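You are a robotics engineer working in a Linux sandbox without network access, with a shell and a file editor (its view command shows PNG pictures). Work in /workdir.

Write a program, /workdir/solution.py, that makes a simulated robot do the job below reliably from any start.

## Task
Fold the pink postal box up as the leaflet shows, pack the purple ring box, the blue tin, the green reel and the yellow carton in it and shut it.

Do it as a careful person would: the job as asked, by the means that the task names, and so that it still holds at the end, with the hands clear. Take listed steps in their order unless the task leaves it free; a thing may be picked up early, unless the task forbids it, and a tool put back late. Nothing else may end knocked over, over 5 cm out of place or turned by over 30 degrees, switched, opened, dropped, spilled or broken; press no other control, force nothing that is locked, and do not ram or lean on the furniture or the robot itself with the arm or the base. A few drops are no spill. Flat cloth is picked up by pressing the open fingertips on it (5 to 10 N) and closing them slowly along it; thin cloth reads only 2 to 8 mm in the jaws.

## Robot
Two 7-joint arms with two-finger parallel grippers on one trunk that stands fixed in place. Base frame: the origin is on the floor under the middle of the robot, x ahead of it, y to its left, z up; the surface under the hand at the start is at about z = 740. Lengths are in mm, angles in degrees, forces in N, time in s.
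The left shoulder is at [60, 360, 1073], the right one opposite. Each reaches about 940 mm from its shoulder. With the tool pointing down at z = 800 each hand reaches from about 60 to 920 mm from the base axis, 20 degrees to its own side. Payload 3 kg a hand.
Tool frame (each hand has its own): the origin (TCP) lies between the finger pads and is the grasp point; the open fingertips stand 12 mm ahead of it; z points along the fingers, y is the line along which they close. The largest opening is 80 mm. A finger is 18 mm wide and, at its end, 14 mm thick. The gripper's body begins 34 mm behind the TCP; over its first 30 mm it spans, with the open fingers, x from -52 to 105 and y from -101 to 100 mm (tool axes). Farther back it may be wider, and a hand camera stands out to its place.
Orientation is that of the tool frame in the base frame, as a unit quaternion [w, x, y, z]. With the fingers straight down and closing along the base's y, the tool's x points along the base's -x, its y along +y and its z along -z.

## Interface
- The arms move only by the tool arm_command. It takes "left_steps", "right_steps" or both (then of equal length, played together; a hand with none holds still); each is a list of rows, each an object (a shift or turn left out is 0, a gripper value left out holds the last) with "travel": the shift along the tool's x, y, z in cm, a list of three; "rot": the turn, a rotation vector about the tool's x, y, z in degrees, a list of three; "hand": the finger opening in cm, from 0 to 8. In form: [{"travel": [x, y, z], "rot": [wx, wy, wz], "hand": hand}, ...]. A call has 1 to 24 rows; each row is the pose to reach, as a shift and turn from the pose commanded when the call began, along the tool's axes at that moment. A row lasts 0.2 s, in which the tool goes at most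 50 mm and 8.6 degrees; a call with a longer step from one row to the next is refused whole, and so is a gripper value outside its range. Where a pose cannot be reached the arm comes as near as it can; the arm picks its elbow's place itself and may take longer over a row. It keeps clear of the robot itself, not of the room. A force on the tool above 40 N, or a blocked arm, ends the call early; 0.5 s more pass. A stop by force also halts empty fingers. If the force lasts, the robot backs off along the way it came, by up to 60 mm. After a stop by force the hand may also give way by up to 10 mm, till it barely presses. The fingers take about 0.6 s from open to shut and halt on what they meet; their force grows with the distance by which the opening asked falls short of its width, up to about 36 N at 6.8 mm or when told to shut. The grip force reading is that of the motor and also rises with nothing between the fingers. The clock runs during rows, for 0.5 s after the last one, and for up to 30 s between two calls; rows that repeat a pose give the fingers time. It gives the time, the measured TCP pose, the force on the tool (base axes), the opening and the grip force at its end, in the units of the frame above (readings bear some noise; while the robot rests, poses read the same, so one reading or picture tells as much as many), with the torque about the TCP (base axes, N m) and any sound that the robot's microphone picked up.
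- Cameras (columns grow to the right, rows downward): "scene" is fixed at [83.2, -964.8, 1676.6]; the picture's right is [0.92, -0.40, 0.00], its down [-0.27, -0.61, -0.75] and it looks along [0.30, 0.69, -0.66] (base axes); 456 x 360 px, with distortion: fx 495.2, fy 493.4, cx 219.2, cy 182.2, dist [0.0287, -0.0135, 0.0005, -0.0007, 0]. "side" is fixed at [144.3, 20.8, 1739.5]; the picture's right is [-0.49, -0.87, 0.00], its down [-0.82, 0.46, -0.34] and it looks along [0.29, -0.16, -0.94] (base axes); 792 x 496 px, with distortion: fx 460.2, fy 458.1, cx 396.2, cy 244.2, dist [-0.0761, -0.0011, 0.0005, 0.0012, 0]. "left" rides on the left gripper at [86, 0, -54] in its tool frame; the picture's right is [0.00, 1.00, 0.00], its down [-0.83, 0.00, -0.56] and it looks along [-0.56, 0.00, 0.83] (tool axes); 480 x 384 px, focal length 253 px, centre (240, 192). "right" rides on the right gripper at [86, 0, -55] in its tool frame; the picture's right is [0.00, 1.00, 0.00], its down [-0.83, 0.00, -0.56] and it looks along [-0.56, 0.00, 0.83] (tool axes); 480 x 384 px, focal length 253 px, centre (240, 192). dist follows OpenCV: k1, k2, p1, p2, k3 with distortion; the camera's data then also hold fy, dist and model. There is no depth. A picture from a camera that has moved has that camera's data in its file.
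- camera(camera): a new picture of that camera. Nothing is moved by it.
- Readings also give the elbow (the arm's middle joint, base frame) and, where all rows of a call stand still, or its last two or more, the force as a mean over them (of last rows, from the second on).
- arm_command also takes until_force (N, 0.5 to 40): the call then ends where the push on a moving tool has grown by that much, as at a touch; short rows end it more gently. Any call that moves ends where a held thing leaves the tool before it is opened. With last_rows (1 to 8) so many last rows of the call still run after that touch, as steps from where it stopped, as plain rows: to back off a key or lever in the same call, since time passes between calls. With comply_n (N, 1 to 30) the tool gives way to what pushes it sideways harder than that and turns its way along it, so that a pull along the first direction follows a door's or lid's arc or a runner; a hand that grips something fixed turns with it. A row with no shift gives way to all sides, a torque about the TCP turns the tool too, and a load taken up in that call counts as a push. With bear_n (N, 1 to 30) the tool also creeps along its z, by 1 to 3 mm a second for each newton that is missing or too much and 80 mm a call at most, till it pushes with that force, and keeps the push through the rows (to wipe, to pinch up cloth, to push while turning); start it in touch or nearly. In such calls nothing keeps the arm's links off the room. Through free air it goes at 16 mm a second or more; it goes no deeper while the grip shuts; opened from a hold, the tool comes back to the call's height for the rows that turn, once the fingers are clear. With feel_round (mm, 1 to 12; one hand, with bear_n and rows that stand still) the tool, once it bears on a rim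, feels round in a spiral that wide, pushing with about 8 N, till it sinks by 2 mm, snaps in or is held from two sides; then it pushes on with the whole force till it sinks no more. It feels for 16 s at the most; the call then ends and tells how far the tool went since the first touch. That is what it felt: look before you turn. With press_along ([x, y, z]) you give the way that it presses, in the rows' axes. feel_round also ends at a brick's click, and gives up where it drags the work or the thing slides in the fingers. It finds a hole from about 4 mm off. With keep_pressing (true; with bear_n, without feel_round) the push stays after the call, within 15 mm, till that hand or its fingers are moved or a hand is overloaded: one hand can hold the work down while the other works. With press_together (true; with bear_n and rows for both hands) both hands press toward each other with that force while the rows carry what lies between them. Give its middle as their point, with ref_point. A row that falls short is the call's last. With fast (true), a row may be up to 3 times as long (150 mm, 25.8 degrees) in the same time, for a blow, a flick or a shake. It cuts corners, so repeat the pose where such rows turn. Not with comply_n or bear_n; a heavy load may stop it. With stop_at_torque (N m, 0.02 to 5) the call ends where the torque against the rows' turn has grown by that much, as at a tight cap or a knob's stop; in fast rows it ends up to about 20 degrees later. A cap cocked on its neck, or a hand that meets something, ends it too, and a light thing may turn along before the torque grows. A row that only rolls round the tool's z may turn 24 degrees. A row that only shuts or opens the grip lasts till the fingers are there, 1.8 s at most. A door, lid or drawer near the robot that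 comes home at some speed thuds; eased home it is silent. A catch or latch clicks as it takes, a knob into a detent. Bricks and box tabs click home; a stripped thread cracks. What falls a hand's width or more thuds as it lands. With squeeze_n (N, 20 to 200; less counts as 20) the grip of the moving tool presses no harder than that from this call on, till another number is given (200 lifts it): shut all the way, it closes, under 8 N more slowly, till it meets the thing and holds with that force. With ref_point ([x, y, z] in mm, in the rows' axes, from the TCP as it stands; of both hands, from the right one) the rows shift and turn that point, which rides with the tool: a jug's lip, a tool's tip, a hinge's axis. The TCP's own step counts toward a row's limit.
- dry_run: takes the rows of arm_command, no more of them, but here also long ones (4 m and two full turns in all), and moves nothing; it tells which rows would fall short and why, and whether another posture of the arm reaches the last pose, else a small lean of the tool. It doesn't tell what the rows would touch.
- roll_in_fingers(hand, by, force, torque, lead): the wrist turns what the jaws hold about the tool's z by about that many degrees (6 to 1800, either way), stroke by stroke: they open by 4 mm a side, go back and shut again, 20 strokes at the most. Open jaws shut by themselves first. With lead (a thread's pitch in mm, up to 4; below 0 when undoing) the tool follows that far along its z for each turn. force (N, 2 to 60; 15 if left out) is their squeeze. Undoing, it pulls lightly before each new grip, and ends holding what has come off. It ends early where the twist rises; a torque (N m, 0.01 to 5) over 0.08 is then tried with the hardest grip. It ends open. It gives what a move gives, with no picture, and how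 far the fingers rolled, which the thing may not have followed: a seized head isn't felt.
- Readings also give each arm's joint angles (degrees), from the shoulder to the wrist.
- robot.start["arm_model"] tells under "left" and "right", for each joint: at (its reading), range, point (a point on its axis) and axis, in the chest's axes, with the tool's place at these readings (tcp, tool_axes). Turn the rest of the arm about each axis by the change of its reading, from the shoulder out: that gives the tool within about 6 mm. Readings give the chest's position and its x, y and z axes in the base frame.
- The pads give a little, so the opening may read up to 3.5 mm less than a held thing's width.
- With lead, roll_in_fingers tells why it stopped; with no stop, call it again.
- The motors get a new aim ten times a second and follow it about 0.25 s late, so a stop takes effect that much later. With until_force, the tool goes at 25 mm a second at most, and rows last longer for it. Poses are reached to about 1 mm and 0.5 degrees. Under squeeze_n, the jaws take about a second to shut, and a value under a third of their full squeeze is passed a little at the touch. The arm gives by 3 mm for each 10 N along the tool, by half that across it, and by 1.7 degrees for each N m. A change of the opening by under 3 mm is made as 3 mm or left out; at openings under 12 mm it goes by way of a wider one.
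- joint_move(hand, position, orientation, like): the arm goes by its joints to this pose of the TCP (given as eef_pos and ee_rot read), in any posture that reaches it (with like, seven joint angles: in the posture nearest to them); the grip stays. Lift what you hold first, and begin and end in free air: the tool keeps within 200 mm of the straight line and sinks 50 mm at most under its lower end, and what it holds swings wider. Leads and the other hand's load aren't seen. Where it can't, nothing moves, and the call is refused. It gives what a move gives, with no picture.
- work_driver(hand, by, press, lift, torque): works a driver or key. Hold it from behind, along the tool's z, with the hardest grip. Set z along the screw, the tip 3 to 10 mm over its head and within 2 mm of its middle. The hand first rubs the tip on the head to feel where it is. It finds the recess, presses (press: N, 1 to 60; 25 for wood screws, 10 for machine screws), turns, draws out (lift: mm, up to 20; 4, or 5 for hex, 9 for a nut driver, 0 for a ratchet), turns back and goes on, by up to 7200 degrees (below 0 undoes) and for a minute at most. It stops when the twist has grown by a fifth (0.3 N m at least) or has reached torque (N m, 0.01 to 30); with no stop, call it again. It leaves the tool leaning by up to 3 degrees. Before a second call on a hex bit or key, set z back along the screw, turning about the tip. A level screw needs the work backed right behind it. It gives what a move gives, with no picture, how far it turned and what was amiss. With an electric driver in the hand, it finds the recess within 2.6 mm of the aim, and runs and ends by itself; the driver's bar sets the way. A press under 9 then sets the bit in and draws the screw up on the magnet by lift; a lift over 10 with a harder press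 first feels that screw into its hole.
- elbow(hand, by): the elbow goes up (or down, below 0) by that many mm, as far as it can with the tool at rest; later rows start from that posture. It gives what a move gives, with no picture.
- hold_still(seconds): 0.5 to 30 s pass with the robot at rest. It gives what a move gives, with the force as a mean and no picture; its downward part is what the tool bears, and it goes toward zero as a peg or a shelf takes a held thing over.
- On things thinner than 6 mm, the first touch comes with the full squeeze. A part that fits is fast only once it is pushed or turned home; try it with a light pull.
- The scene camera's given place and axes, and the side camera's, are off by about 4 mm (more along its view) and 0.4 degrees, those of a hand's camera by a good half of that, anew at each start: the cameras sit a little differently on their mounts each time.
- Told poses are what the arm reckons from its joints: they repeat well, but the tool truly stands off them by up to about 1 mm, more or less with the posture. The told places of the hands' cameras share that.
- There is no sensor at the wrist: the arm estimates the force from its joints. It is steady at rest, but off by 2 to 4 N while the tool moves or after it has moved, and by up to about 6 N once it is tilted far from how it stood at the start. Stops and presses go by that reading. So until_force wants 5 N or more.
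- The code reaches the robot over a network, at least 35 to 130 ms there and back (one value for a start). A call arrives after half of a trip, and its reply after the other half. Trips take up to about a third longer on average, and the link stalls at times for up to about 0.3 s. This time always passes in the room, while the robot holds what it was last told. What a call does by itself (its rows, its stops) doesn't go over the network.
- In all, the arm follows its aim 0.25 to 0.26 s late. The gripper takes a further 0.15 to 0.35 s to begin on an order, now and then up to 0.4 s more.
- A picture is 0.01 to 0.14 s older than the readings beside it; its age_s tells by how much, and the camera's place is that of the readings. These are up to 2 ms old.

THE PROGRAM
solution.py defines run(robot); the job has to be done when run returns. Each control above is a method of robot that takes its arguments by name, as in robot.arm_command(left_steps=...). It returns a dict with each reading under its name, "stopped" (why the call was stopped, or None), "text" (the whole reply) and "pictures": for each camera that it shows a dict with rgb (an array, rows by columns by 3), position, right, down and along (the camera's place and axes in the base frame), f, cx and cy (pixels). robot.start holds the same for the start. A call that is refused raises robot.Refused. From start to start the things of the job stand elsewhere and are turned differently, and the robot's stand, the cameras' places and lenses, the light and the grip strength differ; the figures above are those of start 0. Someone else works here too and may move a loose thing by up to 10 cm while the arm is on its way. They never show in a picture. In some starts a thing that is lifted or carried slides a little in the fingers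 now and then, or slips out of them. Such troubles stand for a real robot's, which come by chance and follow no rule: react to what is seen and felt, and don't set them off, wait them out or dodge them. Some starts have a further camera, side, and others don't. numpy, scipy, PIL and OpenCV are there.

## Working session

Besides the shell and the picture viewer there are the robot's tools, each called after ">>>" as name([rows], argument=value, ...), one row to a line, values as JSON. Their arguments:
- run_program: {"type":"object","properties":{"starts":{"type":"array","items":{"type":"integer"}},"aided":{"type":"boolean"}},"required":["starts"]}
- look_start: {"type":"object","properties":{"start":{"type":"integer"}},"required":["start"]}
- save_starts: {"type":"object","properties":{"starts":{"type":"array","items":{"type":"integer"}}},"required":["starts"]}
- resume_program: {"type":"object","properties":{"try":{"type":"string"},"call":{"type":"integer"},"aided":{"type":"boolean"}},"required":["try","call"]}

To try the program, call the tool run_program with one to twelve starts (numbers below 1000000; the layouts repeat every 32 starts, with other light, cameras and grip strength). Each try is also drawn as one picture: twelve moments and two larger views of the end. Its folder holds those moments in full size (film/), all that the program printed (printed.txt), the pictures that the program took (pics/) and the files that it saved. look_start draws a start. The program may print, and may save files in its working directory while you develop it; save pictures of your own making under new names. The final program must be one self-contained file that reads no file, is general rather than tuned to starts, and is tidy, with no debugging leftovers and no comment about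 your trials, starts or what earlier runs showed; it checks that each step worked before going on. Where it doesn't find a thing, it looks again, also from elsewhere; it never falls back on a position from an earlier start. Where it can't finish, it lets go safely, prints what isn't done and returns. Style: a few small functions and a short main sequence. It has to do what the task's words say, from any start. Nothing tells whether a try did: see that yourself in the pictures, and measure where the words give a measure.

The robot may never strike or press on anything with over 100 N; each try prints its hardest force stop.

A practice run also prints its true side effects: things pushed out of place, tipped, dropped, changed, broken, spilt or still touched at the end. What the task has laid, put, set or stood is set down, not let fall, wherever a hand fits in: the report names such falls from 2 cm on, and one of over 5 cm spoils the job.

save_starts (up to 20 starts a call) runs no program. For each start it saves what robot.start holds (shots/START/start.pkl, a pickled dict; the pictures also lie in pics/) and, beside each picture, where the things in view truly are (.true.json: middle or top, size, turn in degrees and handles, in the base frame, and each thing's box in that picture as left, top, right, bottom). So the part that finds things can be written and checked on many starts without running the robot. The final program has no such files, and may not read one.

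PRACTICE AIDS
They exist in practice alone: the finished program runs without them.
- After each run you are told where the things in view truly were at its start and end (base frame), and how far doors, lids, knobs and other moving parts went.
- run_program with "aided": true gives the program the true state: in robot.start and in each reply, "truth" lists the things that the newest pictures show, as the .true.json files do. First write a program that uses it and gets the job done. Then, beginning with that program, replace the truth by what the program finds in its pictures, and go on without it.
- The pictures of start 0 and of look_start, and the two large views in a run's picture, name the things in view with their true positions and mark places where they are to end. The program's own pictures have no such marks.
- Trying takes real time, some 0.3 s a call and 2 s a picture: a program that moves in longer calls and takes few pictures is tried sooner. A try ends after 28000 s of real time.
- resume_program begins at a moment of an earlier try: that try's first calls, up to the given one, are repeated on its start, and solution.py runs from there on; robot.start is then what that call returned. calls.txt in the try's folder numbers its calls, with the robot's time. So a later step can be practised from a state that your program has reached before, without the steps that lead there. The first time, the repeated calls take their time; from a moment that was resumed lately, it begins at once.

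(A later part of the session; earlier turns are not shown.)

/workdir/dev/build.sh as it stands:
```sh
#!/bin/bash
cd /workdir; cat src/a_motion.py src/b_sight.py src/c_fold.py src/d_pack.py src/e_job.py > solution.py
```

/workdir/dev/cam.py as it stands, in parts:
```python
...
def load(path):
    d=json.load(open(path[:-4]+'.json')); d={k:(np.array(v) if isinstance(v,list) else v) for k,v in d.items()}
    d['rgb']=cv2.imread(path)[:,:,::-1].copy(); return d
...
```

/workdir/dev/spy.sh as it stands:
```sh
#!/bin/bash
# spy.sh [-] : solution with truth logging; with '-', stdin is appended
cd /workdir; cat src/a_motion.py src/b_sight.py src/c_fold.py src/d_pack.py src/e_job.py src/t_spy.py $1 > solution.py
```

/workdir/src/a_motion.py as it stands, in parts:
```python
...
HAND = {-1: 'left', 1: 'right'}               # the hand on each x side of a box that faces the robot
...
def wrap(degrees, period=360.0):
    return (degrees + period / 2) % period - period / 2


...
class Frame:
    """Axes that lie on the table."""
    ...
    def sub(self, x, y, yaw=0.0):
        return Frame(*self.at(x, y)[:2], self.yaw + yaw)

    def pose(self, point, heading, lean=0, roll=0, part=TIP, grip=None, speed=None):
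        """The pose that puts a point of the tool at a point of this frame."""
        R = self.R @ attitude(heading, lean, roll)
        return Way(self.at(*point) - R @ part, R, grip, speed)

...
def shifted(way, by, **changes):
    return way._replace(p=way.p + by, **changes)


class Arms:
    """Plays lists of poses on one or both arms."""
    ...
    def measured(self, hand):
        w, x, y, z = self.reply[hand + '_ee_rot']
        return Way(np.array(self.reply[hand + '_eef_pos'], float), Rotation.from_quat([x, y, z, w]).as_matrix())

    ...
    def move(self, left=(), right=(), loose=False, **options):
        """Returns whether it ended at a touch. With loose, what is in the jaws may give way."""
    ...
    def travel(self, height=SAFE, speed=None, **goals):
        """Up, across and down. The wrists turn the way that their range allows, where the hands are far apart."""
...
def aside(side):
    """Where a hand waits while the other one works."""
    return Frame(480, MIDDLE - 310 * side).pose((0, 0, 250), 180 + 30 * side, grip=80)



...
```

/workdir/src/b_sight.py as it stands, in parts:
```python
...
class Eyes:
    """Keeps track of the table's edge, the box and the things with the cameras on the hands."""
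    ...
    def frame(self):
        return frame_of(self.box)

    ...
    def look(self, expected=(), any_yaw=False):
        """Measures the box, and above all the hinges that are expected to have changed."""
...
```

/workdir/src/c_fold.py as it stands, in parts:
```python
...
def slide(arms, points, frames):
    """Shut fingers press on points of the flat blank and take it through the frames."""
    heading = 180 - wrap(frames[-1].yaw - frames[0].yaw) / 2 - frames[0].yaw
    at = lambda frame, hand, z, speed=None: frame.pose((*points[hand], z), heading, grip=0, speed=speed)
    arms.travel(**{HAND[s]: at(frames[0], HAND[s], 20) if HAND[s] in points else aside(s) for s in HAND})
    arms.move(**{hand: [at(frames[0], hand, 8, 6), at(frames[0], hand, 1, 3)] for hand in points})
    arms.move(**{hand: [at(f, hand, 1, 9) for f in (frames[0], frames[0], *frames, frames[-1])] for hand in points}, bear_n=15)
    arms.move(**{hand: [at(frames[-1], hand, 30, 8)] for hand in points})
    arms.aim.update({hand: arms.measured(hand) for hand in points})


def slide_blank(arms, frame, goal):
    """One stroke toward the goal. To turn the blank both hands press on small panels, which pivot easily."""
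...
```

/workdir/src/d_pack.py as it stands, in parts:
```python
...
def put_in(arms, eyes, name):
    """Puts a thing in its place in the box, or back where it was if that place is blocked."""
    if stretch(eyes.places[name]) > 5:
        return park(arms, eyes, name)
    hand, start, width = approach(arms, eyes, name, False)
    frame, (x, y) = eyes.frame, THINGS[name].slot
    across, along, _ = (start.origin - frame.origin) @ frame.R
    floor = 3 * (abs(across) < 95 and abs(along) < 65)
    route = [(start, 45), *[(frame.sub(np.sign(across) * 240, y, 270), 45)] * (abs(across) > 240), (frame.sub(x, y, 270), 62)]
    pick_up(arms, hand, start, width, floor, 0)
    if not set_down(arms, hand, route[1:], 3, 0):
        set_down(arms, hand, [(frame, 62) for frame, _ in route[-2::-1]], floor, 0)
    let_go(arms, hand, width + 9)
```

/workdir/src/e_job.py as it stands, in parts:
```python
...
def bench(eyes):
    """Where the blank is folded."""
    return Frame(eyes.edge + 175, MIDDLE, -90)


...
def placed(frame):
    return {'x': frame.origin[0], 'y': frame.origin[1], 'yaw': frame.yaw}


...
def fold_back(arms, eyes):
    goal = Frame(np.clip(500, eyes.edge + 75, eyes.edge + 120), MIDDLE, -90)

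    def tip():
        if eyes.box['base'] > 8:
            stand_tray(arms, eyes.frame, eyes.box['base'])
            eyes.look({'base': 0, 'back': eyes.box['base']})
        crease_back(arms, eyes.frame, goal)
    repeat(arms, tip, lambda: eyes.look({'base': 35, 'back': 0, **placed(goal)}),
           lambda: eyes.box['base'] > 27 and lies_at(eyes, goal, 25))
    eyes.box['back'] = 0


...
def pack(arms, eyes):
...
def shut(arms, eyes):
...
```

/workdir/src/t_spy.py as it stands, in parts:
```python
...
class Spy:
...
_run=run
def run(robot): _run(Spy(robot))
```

```bash
cd /workdir; python - <<'E'
import pickle
print(pickle.load(open('runs/084_start13/state61.pkl','rb')))
print(pickle.load(open('runs/084_start21/state9.pkl','rb'))['edge'])
E
sed -i 's/\*\[(frame.sub(np.sign(across) \* 240, y, 270), 45)\] \* (abs(across) > 240)/*[(frame.sub(np.sign(across) * 240, y, 270), 45)] * int(abs(across) > 240)/' src/d_pack.py
cat >> src/t_spy.py <<'E'
def revive(robot,state):
    arms=Arms(Spy(robot)); eyes=Eyes(arms); s=pickle.load(open(state,'rb')) if isinstance(state,str) else state
    eyes.edge,eyes.box=s['edge'],s['box']; eyes.places={k:Frame(*p) for k,p in s['places'].items()}
    for h in eyes.mounts: eyes.mounts[h][:]=s['mounts'][h]
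    return arms,eyes
E
cat > dev/rs.sh <<'E'
#!/bin/bash
# rs.sh run call : spy build whose run() has arms, eyes revived from that state; body from stdin
cd /workdir; S=$(python -c "
import pickle,sys,numpy as np
s=pickle.load(open('runs/$1/state$2.pkl','rb'))
f=lambda v: {k:f(x) for k,x in v.items()} if isinstance(v,dict) else [f(x) for x in v] if isinstance(v,(tuple,list,np.ndarray)) else float(v)
print(repr(f(s)))")
( echo "def run(robot):"; echo "    arms,eyes=revive(robot,$S)"; sed 's/^/    /' ) | bash dev/spy.sh -
E
bash dev/rs.sh 084_start13 61 <<'E'
real=arms.robot.r.arm_command
def cmd(**k):
    r=real(**k)
    print(len(k.get('left_steps',[])),k.get('bear_n'),r['left_eef_pos'],r['left_force'],r['right_eef_pos'],r['right_force'])
    if 'bear_n' in k: print(r['text'][-700:]); print([np.round(s['travel'],2).tolist() for s in k['right_steps']])
    return r
arms.robot.arm_command=cmd
try: slide_blank(arms,eyes.frame,bench(eyes))
except Trouble as t: print(t)
E
```

```text
{'edge': np.float64(458.0), 'box': {'base': 0.0, 'back': 0.0, 'lid': 0.0, 'flap': 0.0, 'front': 0.0, 'top': 0.0, 'inner': 0.0, 'left side': 0.0, 'left front ear': 0.0, 'left back ear': 0.0, 'left wing': 0.0, 'right side': 0.0, 'right front ear': 0.0, 'right back ear': 0.0, 'right wing': 0.0, 'x': np.float64(655.4557777406607), 'y': np.float64(-94.36246873653148), 'yaw': np.float64(14.111006078299454)}, 'mounts': {'left': array([ 0.94337072,  1.76619748, -3.76448851, -0.22751692, -0.1014004 ,
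       -0.05907955]), 'right': array([ 0.12254719,  0.07963697, -2.28234799,  0.10318279, -0.08048899,
       -0.02565116])}, 'places': {'ring box': (np.float64(677.6964986857928), np.float64(345.221301916942), np.float64(-0.6390095593079964)), 'reel': (np.float64(626.5804251093958), np.float64(-410.10472474136606), np.float64(44.67499112081282)), 'carton': (np.float64(538.6579469808808), np.float64(-349.4360200881269), np.float64(174.2303010691115)), 'tin': (np.float64(527.6456975621813), np.float64(345.21748560251734), np.float64(28.544872336035183))}}
300.0
```

>>> resume_program(try="084_start13", call=61, aided=true)

```text
start 13: the program ran to its end; ended at 139 s after 5 calls; force stops 2, the hardest at 40 N; side effects: postal inner is still touched; postal lid is still touched; postal flap is still touched; picture: runs/085_start13/film.png
truly, at the start (base frame, mm): pink postal box middle [707.0, -173.0, 741.0], turned 49.0 degrees; purple ring box middle [695.0, 125.0, 755.0], turned 155.0 degrees; pink postal box inside top [705.0, -172.0, 743.0], turned 49.0 degrees; blue tin middle [719.0, 204.0, 751.0], turned 45.0 degrees; green reel middle [628.0, -411.0, 750.0], turned 49.0 degrees; yellow carton middle [539.0, -349.0, 751.0], turned 173.0 degrees; pink postal box lid flap middle [517.0, -10.0, 741.0], turned to 0.0 degrees (shut 90.0, open 0.0); pink postal box left back ear middle [563.0, -205.0, 741.0], turned to 0.0 degrees (shut 90.0, open 0.0); pink postal box right lid wing middle [645.0, 22.0, 741.0], turned to 0.0 degrees (shut 90.0, open 0.0); pink postal box left lid wing middle [504.0, -141.0, 741.0], turned to 0.0 degrees (shut 90.0, open 0.0); pink postal box lid middle [577.0, -61.0, 741.0], turned to -0.0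 degrees (shut 90.0, open 0.0); pink postal box left side middle [629.0, -263.0, 741.0], turned to 0.0 degrees (shut 90.0, open 0.0); pink postal box right back ear middle [717.0, -27.0, 741.0], turned to 0.0 degrees (shut 90.0, open 0.0); pink postal box back wall middle [640.0, -115.0, 741.0], turned to -0.0 degrees (shut 90.0, open 0.0); pink postal box left front ear middle [698.0, -321.0, 741.0], turned to -0.0 degrees (shut 90.0, open 0.0); pink postal box right side middle [784.0, -84.0, 741.0], turned to 0.0 degrees (shut 90.0, open 0.0)
truly, at the end (base frame, mm): pink postal box middle [633.0, -87.0, 742.0], turned -11.0 degrees; purple ring box middle [677.0, 345.0, 755.0], turned 90.0 degrees; pink postal box inside top [633.0, -85.0, 743.0], turned -11.0 degrees; blue tin middle [526.0, 345.0, 751.0], turned 55.0 degrees; green reel middle [628.0, -411.0, 750.0], turned 49.0 degrees; yellow carton middle [539.0, -349.0, 751.0], turned 173.0 degrees; pink postal box inner wall middle [607.0, -222.0, 741.0], turned to 0.0 degrees (shut 90.0, open 0.0); pink postal box wall top middle [611.0, -198.0, 742.0], turned to -0.0 degrees (shut 90.0, open 0.0); pink postal box lid flap middle [680.0, 159.0, 741.0], turned to -0.0 degrees (shut 90.0, open 0.0); pink postal box front wall middle [616.0, -173.0, 742.0], turned to 0.0 degrees (shut 90.0, open 0.0); pink postal box lid middle [665.0, 82.0, 741.0], turned to 0.0 degrees (shut 90.0, open 0.0); pink postal box right lid wing middle [772.0, 64.0, 742.0], turned to 0.0 degrees (shut 90.0, open 0.0); pink postal box left front ear middle [500.0, -153.0, 742.0], turned to 0.0 degrees (shut 90.0, open 0.0); pink postal box right front ear middle [731.0, -198.0, 742.0], turned to 0.0 degrees (shut 90.0, open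 0.0); pink postal box left lid wing middle [560.0, 105.0, 742.0], turned to 0.0 degrees (shut 90.0, open 0.0); pink postal box back wall middle [649.0, 0.0, 742.0], turned to -0.0 degrees (shut 90.0, open 0.0)
truly, parts that move: pink postal box lid flap turns from 90 (shut) to 0 (open) degrees: 0 at the start, 0 to 0 on the way, -0 at the end; pink postal box left back ear turns from 90 (shut) to 0 (open) degrees: 0 at the start, 0 to 0 on the way, 0 at the end; pink postal box right lid wing turns from 90 (shut) to 0 (open) degrees: 0 at the start, 0 to 0 on the way, 0 at the end; pink postal box left lid wing turns from 90 (shut) to 0 (open) degrees: 0 at the start, 0 to 0 on the way, 0 at the end; pink postal box lid turns from 90 (shut) to 0 (open) degrees: -0 at the start, -0 to -0 on the way, 0 at the end; pink postal box left side turns from 90 (shut) to 0 (open) degrees: 0 at the start, 0 to 0.1 on the way, 0.1 at the end; pink postal box right back ear turns from 90 (shut) to 0 (open) degrees: 0 at the start, 0 to 0 on the way, 0 at the end; pink postal box back wall turns from 90 (shut) to 0 (open) degrees: -0 at the start, -0 to -0 on the way, -0 at the end
1 None [636.6, 105.2, 991.7] [1.6, 1.8, -0.5] [636.7, -185.5, 991.2] [0.3, -0.9, -0.7]
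22 None [594.9, 149.0, 771.7] [1.7, 1.5, 0.9] [688.4, -227.5, 772.0] [0.4, 0.4, 0.3]
5 None [595.2, 148.9, 755.3] [0.3, 1.6, 5.1] [688.6, -227.8, 755.3] [-0.7, -1.2, 2.7]
24 15 [707.7, 150.1, 755.1] [-0.4, 3.1, 5.8] [605.5, -223.9, 755.6] [-1.8, -1.0, 2.4]
5.6]
right_ee_rot: [0.007, -0.001, 1.0, 0.0]
right_force: [-1.8, -1.0, 2.4]
right_wrist_torque: [0.01, -0.08, 0.11]
right_opening: 0.0
right_gripper_force: 26.6
right_joint angles: [18.7, 35.1, -4.1, 122.5, 5.8, 21.9, 9.9]
right_elbow: [298.0, -286.0, 1284.0]
left joints allow a turn about the tool's z of: [260.0, -130.0]
right joints allow a turn about the tool's z of: [140.0, -260.0]
chest position: [-0.1, 0.1, 1073.1]
chest axes: [[1.0, 0.0, 0.0002], [0.0, 1.0, -0.0001], [-0.0002, 0.0001, 1.0]]
stops so far: 2, the hardest at 40 N
stopped in row 19 (left hand): the force on the tool passed its limit at 40 N (the readings are from after the stop); the commanded pose is now the measured one
[[0.0, 0.0, 0.0], [0.0, 0.0, 0.0], [0.0, 0.0, 0.0], [-0.53, -0.13, 0.0], [-1.06, -0.26, 0.0], [-0.28, -0.01, 0.0], [0.5, 0.24, 0.0], [1.25, 0.56, 0.0], [2.0, 0.88, 0.0], [2.72, 1.26, 0.0], [3.45, 1.64, 0.0], [4.13, 2.08, 0.0], [4.82, 2.52, 0.0], [5.47, 3.02, 0.0], [6.12, 3.52, 0.0], [6.72, 4.07, 0.0], [7.32, 4.62, 0.0], [7.87, 5.22, 0.0], [8.42, 5.82, 0.0], [8.92, 6.47, 0.0], [9.42, 7.12, 0.0], [9.86, 7.8, 0.0], [10.3, 8.49, 0.0], [10.68, 9.21, 0.0]]
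stopped in row 19 (left hand): the force on the tool passed its limit at 40 N (the readings are from after the stop); the commanded pose is now the measured one
```

```bash
cd /workdir; bash dev/rs.sh 084_start13 61 <<'E'
def sl(points, frames, force, speed):
    heading = 180 - wrap(frames[-1].yaw - frames[0].yaw) / 2 - frames[0].yaw
    at = lambda frame, hand, z, speed=None: frame.pose((*points[hand], z), heading, grip=0, speed=speed)
    arms.travel(**{HAND[s]: at(frames[0], HAND[s], 20) if HAND[s] in points else aside(s) for s in HAND})
    arms.move(**{hand: [at(frames[0], hand, 8, 6), at(frames[0], hand, 1, 3)] for hand in points})
    try: arms.move(**{hand: [at(f, hand, 1, speed) for f in (frames[0], frames[0], *frames, frames[-1])] for hand in points}, bear_n=force)
    except Trouble as t: print(str(t)[:60])
    r=arms.reply; print(force,speed,r['left_eef_pos'],r['left_force'],r['right_eef_pos'],r['right_force'])
    arms.aim.update({hand: arms.measured(hand) for hand in points})
    arms.move(**{hand: [shifted(arms.aim[hand],30*Z,speed=8)] for hand in points})
    arms.aim.update({hand: arms.measured(hand) for hand in points})
for force,speed,pts in ((10,9,((0,250),(0,-137))),(15,5,((0,250),(0,-137))),(15,9,((0,200),(0,-90))),(15,9,((0,250),(0,-90)))):
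  for sign in (-1,1):
    f=eyes.frame; piv=Frame(645,-40,f.yaw); goal=sign*25
    fr=[f]+[piv.sub(0,0,a).sub(0,-53) for a in np.linspace(0,wrap(goal-f.yaw),10)]
    sl({'left':pts[0],'right':pts[1]},fr,force,speed); eyes.look(placed(fr[-1]),True)
E
```

```text
(no output)
```

>>> resume_program(try="084_start13", call=61, aided=false)

```text
start 13: the program ran to its end; ended at 300 s after 61 calls; force stops 3, the hardest at 40 N; side effects: none; picture: runs/086_start13/film.png
truly, at the start (base frame, mm): pink postal box middle [707.0, -173.0, 741.0], turned 49.0 degrees; purple ring box middle [695.0, 125.0, 755.0], turned 155.0 degrees; pink postal box inside top [705.0, -172.0, 743.0], turned 49.0 degrees; blue tin middle [719.0, 204.0, 751.0], turned 45.0 degrees; green reel middle [628.0, -411.0, 750.0], turned 49.0 degrees; yellow carton middle [539.0, -349.0, 751.0], turned 173.0 degrees; pink postal box lid flap middle [517.0, -10.0, 741.0], turned to 0.0 degrees (shut 90.0, open 0.0); pink postal box left back ear middle [563.0, -205.0, 741.0], turned to 0.0 degrees (shut 90.0, open 0.0); pink postal box right lid wing middle [645.0, 22.0, 741.0], turned to 0.0 degrees (shut 90.0, open 0.0); pink postal box left lid wing middle [504.0, -141.0, 741.0], turned to 0.0 degrees (shut 90.0, open 0.0); pink postal box lid middle [577.0, -61.0, 741.0], turned to -0.0 degrees (shut 90.0, open 0.0); pink postal box left side middle [629.0, -263.0, 741.0], turned to 0.0 degrees (shut 90.0, open 0.0); pink postal box right back ear middle [717.0, -27.0, 741.0], turned to 0.0 degrees (shut 90.0, open 0.0); pink postal box back wall middle [640.0, -115.0, 741.0], turned to -0.0 degrees (shut 90.0, open 0.0); pink postal box left front ear middle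 [698.0, -321.0, 741.0], turned to -0.0 degrees (shut 90.0, open 0.0); pink postal box right side middle [784.0, -84.0, 741.0], turned to 0.0 degrees (shut 90.0, open 0.0)
truly, at the end (base frame, mm): pink postal box middle [664.0, -87.0, 742.0], turned 20.0 degrees; purple ring box middle [677.0, 345.0, 755.0], turned 90.0 degrees; pink postal box inside top [664.0, -86.0, 743.0], turned 20.0 degrees; blue tin middle [526.0, 345.0, 751.0], turned 55.0 degrees; green reel middle [628.0, -411.0, 750.0], turned 49.0 degrees; yellow carton middle [539.0, -349.0, 751.0], turned 173.0 degrees; pink postal box left front ear middle [583.0, -212.0, 742.0], turned to 0.0 degrees (shut 90.0, open 0.0); pink postal box lid middle [607.0, 74.0, 742.0], turned to 0.0 degrees (shut 90.0, open 0.0); pink postal box lid flap middle [581.0, 148.0, 742.0], turned to -0.0 degrees (shut 90.0, open 0.0); pink postal box left side middle [553.0, -127.0, 742.0], turned to 0.1 degrees (shut 90.0, open 0.0); pink postal box front wall middle [694.0, -170.0, 742.0], turned to -0.0 degrees (shut 90.0, open 0.0); pink postal box wall top middle [702.0, -194.0, 742.0], turned to 0.1 degrees (shut 90.0, open 0.0); pink postal box right lid wing middle [708.0, 113.0, 742.0], turned to 0.1 degrees (shut 90.0, open 0.0); pink postal box left lid wing middle [504.0, 40.0, 742.0], turned to 0.1 degrees (shut 90.0, open 0.0); pink postal box back wall middle [635.0, -4.0, 742.0], turned to -0.0 degrees (shut 90.0, open 0.0); pink postal box inner wall middle [710.0, -217.0, 742.0], turned to 0.0 degrees (shut 90.0, open 0.0)
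truly, parts that move: pink postal box lid flap turns from 90 (shut) to 0 (open) degrees: 0 at the start, 0 to 0 on the way, -0 at the end; pink postal box left back ear turns from 90 (shut) to 0 (open) degrees: 0 at the start, 0 to 0 on the way, 0 at the end; pink postal box right lid wing turns from 90 (shut) to 0 (open) degrees: 0 at the start, 0 to 0.1 on the way, 0.1 at the end; pink postal box left lid wing turns from 90 (shut) to 0 (open) degrees: 0 at the start, 0 to 0.1 on the way, 0.1 at the end; pink postal box lid turns from 90 (shut) to 0 (open) degrees: -0 at the start, -0 to 0.1 on the way, 0 at the end; pink postal box left side turns from 90 (shut) to 0 (open) degrees: 0 at the start, 0 to 0.1 on the way, 0.1 at the end; pink postal box right back ear turns from 90 (shut) to 0 (open) degrees: 0 at the start, 0 to 0 on the way, 0 at the end; pink postal box back wall turns from 90 (shut) to 0 (open) degrees: -0 at the start, -0.1 to -0 on the way, -0 at the end
10 9 [728.7, 139.0, 755.0] [-1.3, 3.1, 12.0] [566.4, -213.0, 755.2] [4.0, -3.0, 8.8]
#9 613 -83 -16
10 9 [564.6, 139.4, 754.9] [2.6, 2.0, 10.5] [725.2, -212.8, 755.5] [-3.3, -3.0, 9.6]
#17 660 -91 15
15 5 [729.6, 138.3, 755.0] [-2.7, 4.8, 13.9] [569.2, -212.3, 755.4] [6.5, -2.5, 13.3]
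#25 622 -86 -21
15 5 [566.0, 138.6, 755.0] [7.4, 6.4, 14.9] [726.0, -212.3, 755.1] [-3.7, -4.1, 14.2]
#33 665 -90 21
stopped in row 15 (left hand): the force on the tool passed 
15 9 [653.5, 106.6, 755.2] [0.4, 1.3, 3.4] [643.5, -183.7, 755.5] [0.5, -1.7, -0.4]
#40 642 -92 2
15 9 [587.5, 94.4, 755.0] [5.6, 4.7, 14.5] [705.6, -170.1, 755.0] [-5.3, -4.6, 13.3]
#47 662 -91 20
stopped in row 12 (left hand): the force on the tool passed 
15 9 [628.7, 154.7, 755.3] [-0.9, 2.1, 4.1] [661.4, -181.0, 755.7] [-0.2, -1.2, 0.5]
#54 647 -92 8
stopped in row 13 (right hand): the force on the tool passed
15 9 [577.6, 144.4, 755.9] [1.5, 2.3, 0.4] [697.9, -172.4, 755.4] [-0.4, -1.6, 0.1]
#61 665 -89 20
```

```bash
cd /workdir; python - <<'E'
import re
p='src/c_fold.py'; s=open(p).read()
s=s.replace("[at(f, hand, 1, 9) for f in (frames[0], frames[0], *frames, frames[-1])] for hand in points}, bear_n=15)","[at(f, hand, 1, 5) for f in (frames[0], frames[0], *frames, frames[-1])] for hand in points}, bear_n=14)")
open(p,'w').write(s)
p='src/e_job.py'; s=open(p).read()
s=s.replace("np.clip(500, eyes.edge + 75, eyes.edge + 120)","np.clip(500, eyes.edge + 55, eyes.edge + 120)")
open(p,'w').write(s)
E
bash dev/rs.sh 084_start21 280 <<'E'
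pack(arms,eyes); shut(arms,eyes); print('done')
E
```

```text
(no output)
```

>>> resume_program(try="084_start21", call=280, aided=true)

```text
start 21: the program ran to its end; ended at 991 s after 94 calls; force stops 0; side effects: none; picture: runs/087_start21/film.png
truly, at the start (base frame, mm): pink postal box middle [452.0, -53.0, 741.0], turned -123.0 degrees; purple ring box middle [601.0, 225.0, 755.0], turned -172.0 degrees; pink postal box inside top [453.0, -54.0, 743.0], turned -123.0 degrees; blue tin middle [713.0, 70.0, 751.0], turned 21.0 degrees; green reel middle [375.0, -304.0, 750.0], turned 24.0 degrees; yellow carton middle [499.0, -426.0, 751.0], turned -107.0 degrees; pink postal box right back ear middle [462.0, -200.0, 741.0], turned to 0.0 degrees (shut 90.0, open 0.0); pink postal box right lid wing middle [539.0, -238.0, 741.0], turned to 0.0 degrees (shut 90.0, open 0.0); pink postal box right side middle [388.0, -152.0, 741.0], turned to 0.0 degrees (shut 90.0, open 0.0); pink postal box left front ear middle [440.0, 95.0, 741.0], turned to -0.0 degrees (shut 90.0, open 0.0); pink postal box lid middle [596.0, -146.0, 741.0], turned to -0.0 degrees (shut 90.0, open 0.0); pink postal box back wall middle [526.0, -101.0, 741.0], turned to -0.0 degrees (shut 90.0, open 0.0); pink postal box left side middle [516.0, 46.0, 741.0], turned to 0.0 degrees (shut 90.0, open 0.0); pink postal box lid flap middle [662.0, -189.0, 741.0], turned to 0.0 degrees (shut 90.0, open 0.0); pink postal box left back ear middle [590.0, -2.0, 741.0], turned to 0.0 degrees (shut 90.0, open 0.0); pink postal box right front ear middle [312.0, -103.0, 741.0], turned to -0.0 degrees (shut 90.0, open 0.0)
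truly, at the end (base frame, mm): pink postal box middle [496.0, -41.0, 741.0], turned -1.0 degrees; purple ring box middle [461.0, -64.0, 758.0], turned -90.0 degrees; pink postal box inside top [496.0, -40.0, 743.0], turned -1.0 degrees; blue tin middle [460.0, -15.0, 754.0], turned 139.0 degrees; green reel middle [534.0, -16.0, 753.0], turned 97.0 degrees; yellow carton middle [532.0, -64.0, 754.0], turned -1.0 degrees; pink postal box wall top middle [495.0, -105.0, 785.0], turned to 89.3 degrees (shut 90.0, open 0.0); pink postal box left back ear middle [425.0, 23.0, 763.0], turned to 89.3 degrees (shut 90.0, open 0.0); pink postal box left front ear middle [426.0, -104.0, 763.0], turned to 89.5 degrees (shut 90.0, open 0.0); pink postal box back wall middle [497.0, 26.0, 763.0], turned to 87.2 degrees (shut 90.0, open 0.0); pink postal box front wall middle [495.0, -108.0, 763.0], turned to 89.3 degrees (shut 90.0, open 0.0); pink postal box inner wall middle [495.0, -101.0, 763.0], turned to 89.8 degrees (shut 90.0, open 0.0); pink postal box lid flap middle [495.0, -97.0, 763.0], turned to 85.0 degrees (shut 90.0, open 0.0); pink postal box lid middle [496.0, -34.0, 783.0], turned to 94.5 degrees (shut 90.0, open 0.0); pink postal box left lid wing middle [405.0, -36.0, 767.0], turned to 92.6 degrees (shut 90.0, open 0.0); pink postal box right front ear middle [565.0, -105.0, 763.0], turned to 89.5 degrees (shut 90.0, open 0.0)
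truly, parts that move: pink postal box right back ear turns from 90 (shut) to 0 (open) degrees: 0 at the start, 0 to 153.2 on the way, 89.3 at the end; pink postal box right lid wing turns from 90 (shut) to 0 (open) degrees: 0 at the start, 0 to 166.8 on the way, 94.3 at the end; pink postal box right side turns from 90 (shut) to 0 (open) degrees: 0 at the start, 0 to 133 on the way, 89.4 at the end; pink postal box left front ear turns from 90 (shut) to 0 (open) degrees: -0 at the start, -0 to 153.1 on the way, 89.5 at the end; pink postal box lid turns from 90 (shut) to 0 (open) degrees: -0 at the start, -0.1 to 94.5 on the way, 94.5 at the end; pink postal box back wall turns from 90 (shut) to 0 (open) degrees: -0 at the start, -0.2 to 90.6 on the way, 87.2 at the end; pink postal box left side turns from 90 (shut) to 0 (open) degrees: 0 at the start, 0 to 133.4 on the way, 89.9 at the end; pink postal box lid flap turns from 90 (shut) to 0 (open) degrees: 0 at the start, 0 to 121.3 on the way, 85 at the end
#14 422 -38 -91 back34
#30 422 -38 -91
#49 422 -38 -91
#66 422 -38 -91
#80 500 -41 -1
#94 497 -41 -1 q0.80 back88 lid94 flap85
done
```

View /workdir/runs/087_start21/film.png

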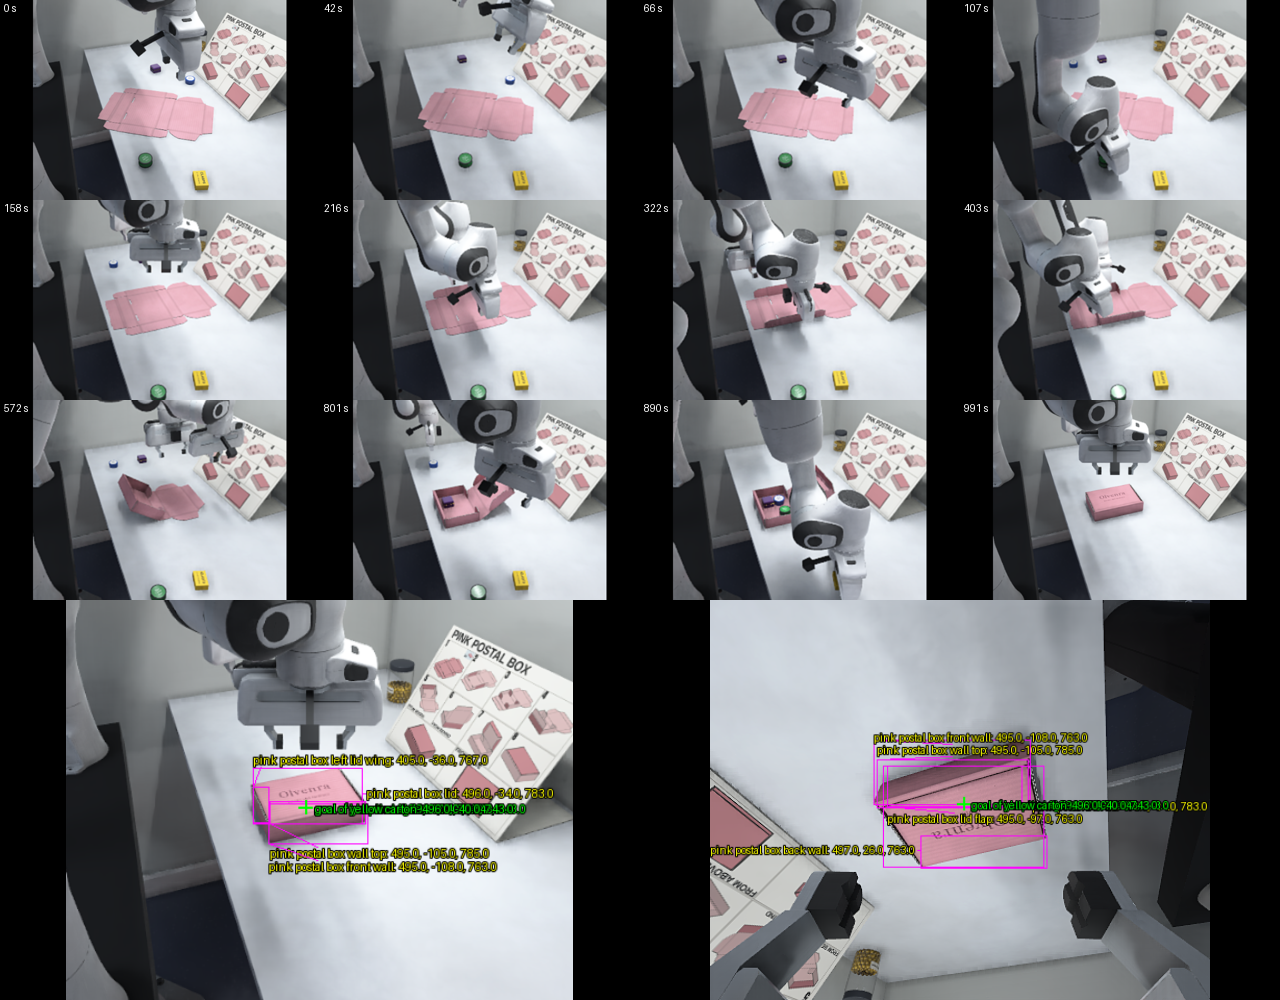

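```bash
cd /workdir; bash dev/spy.sh
```

```text
(no output)
```

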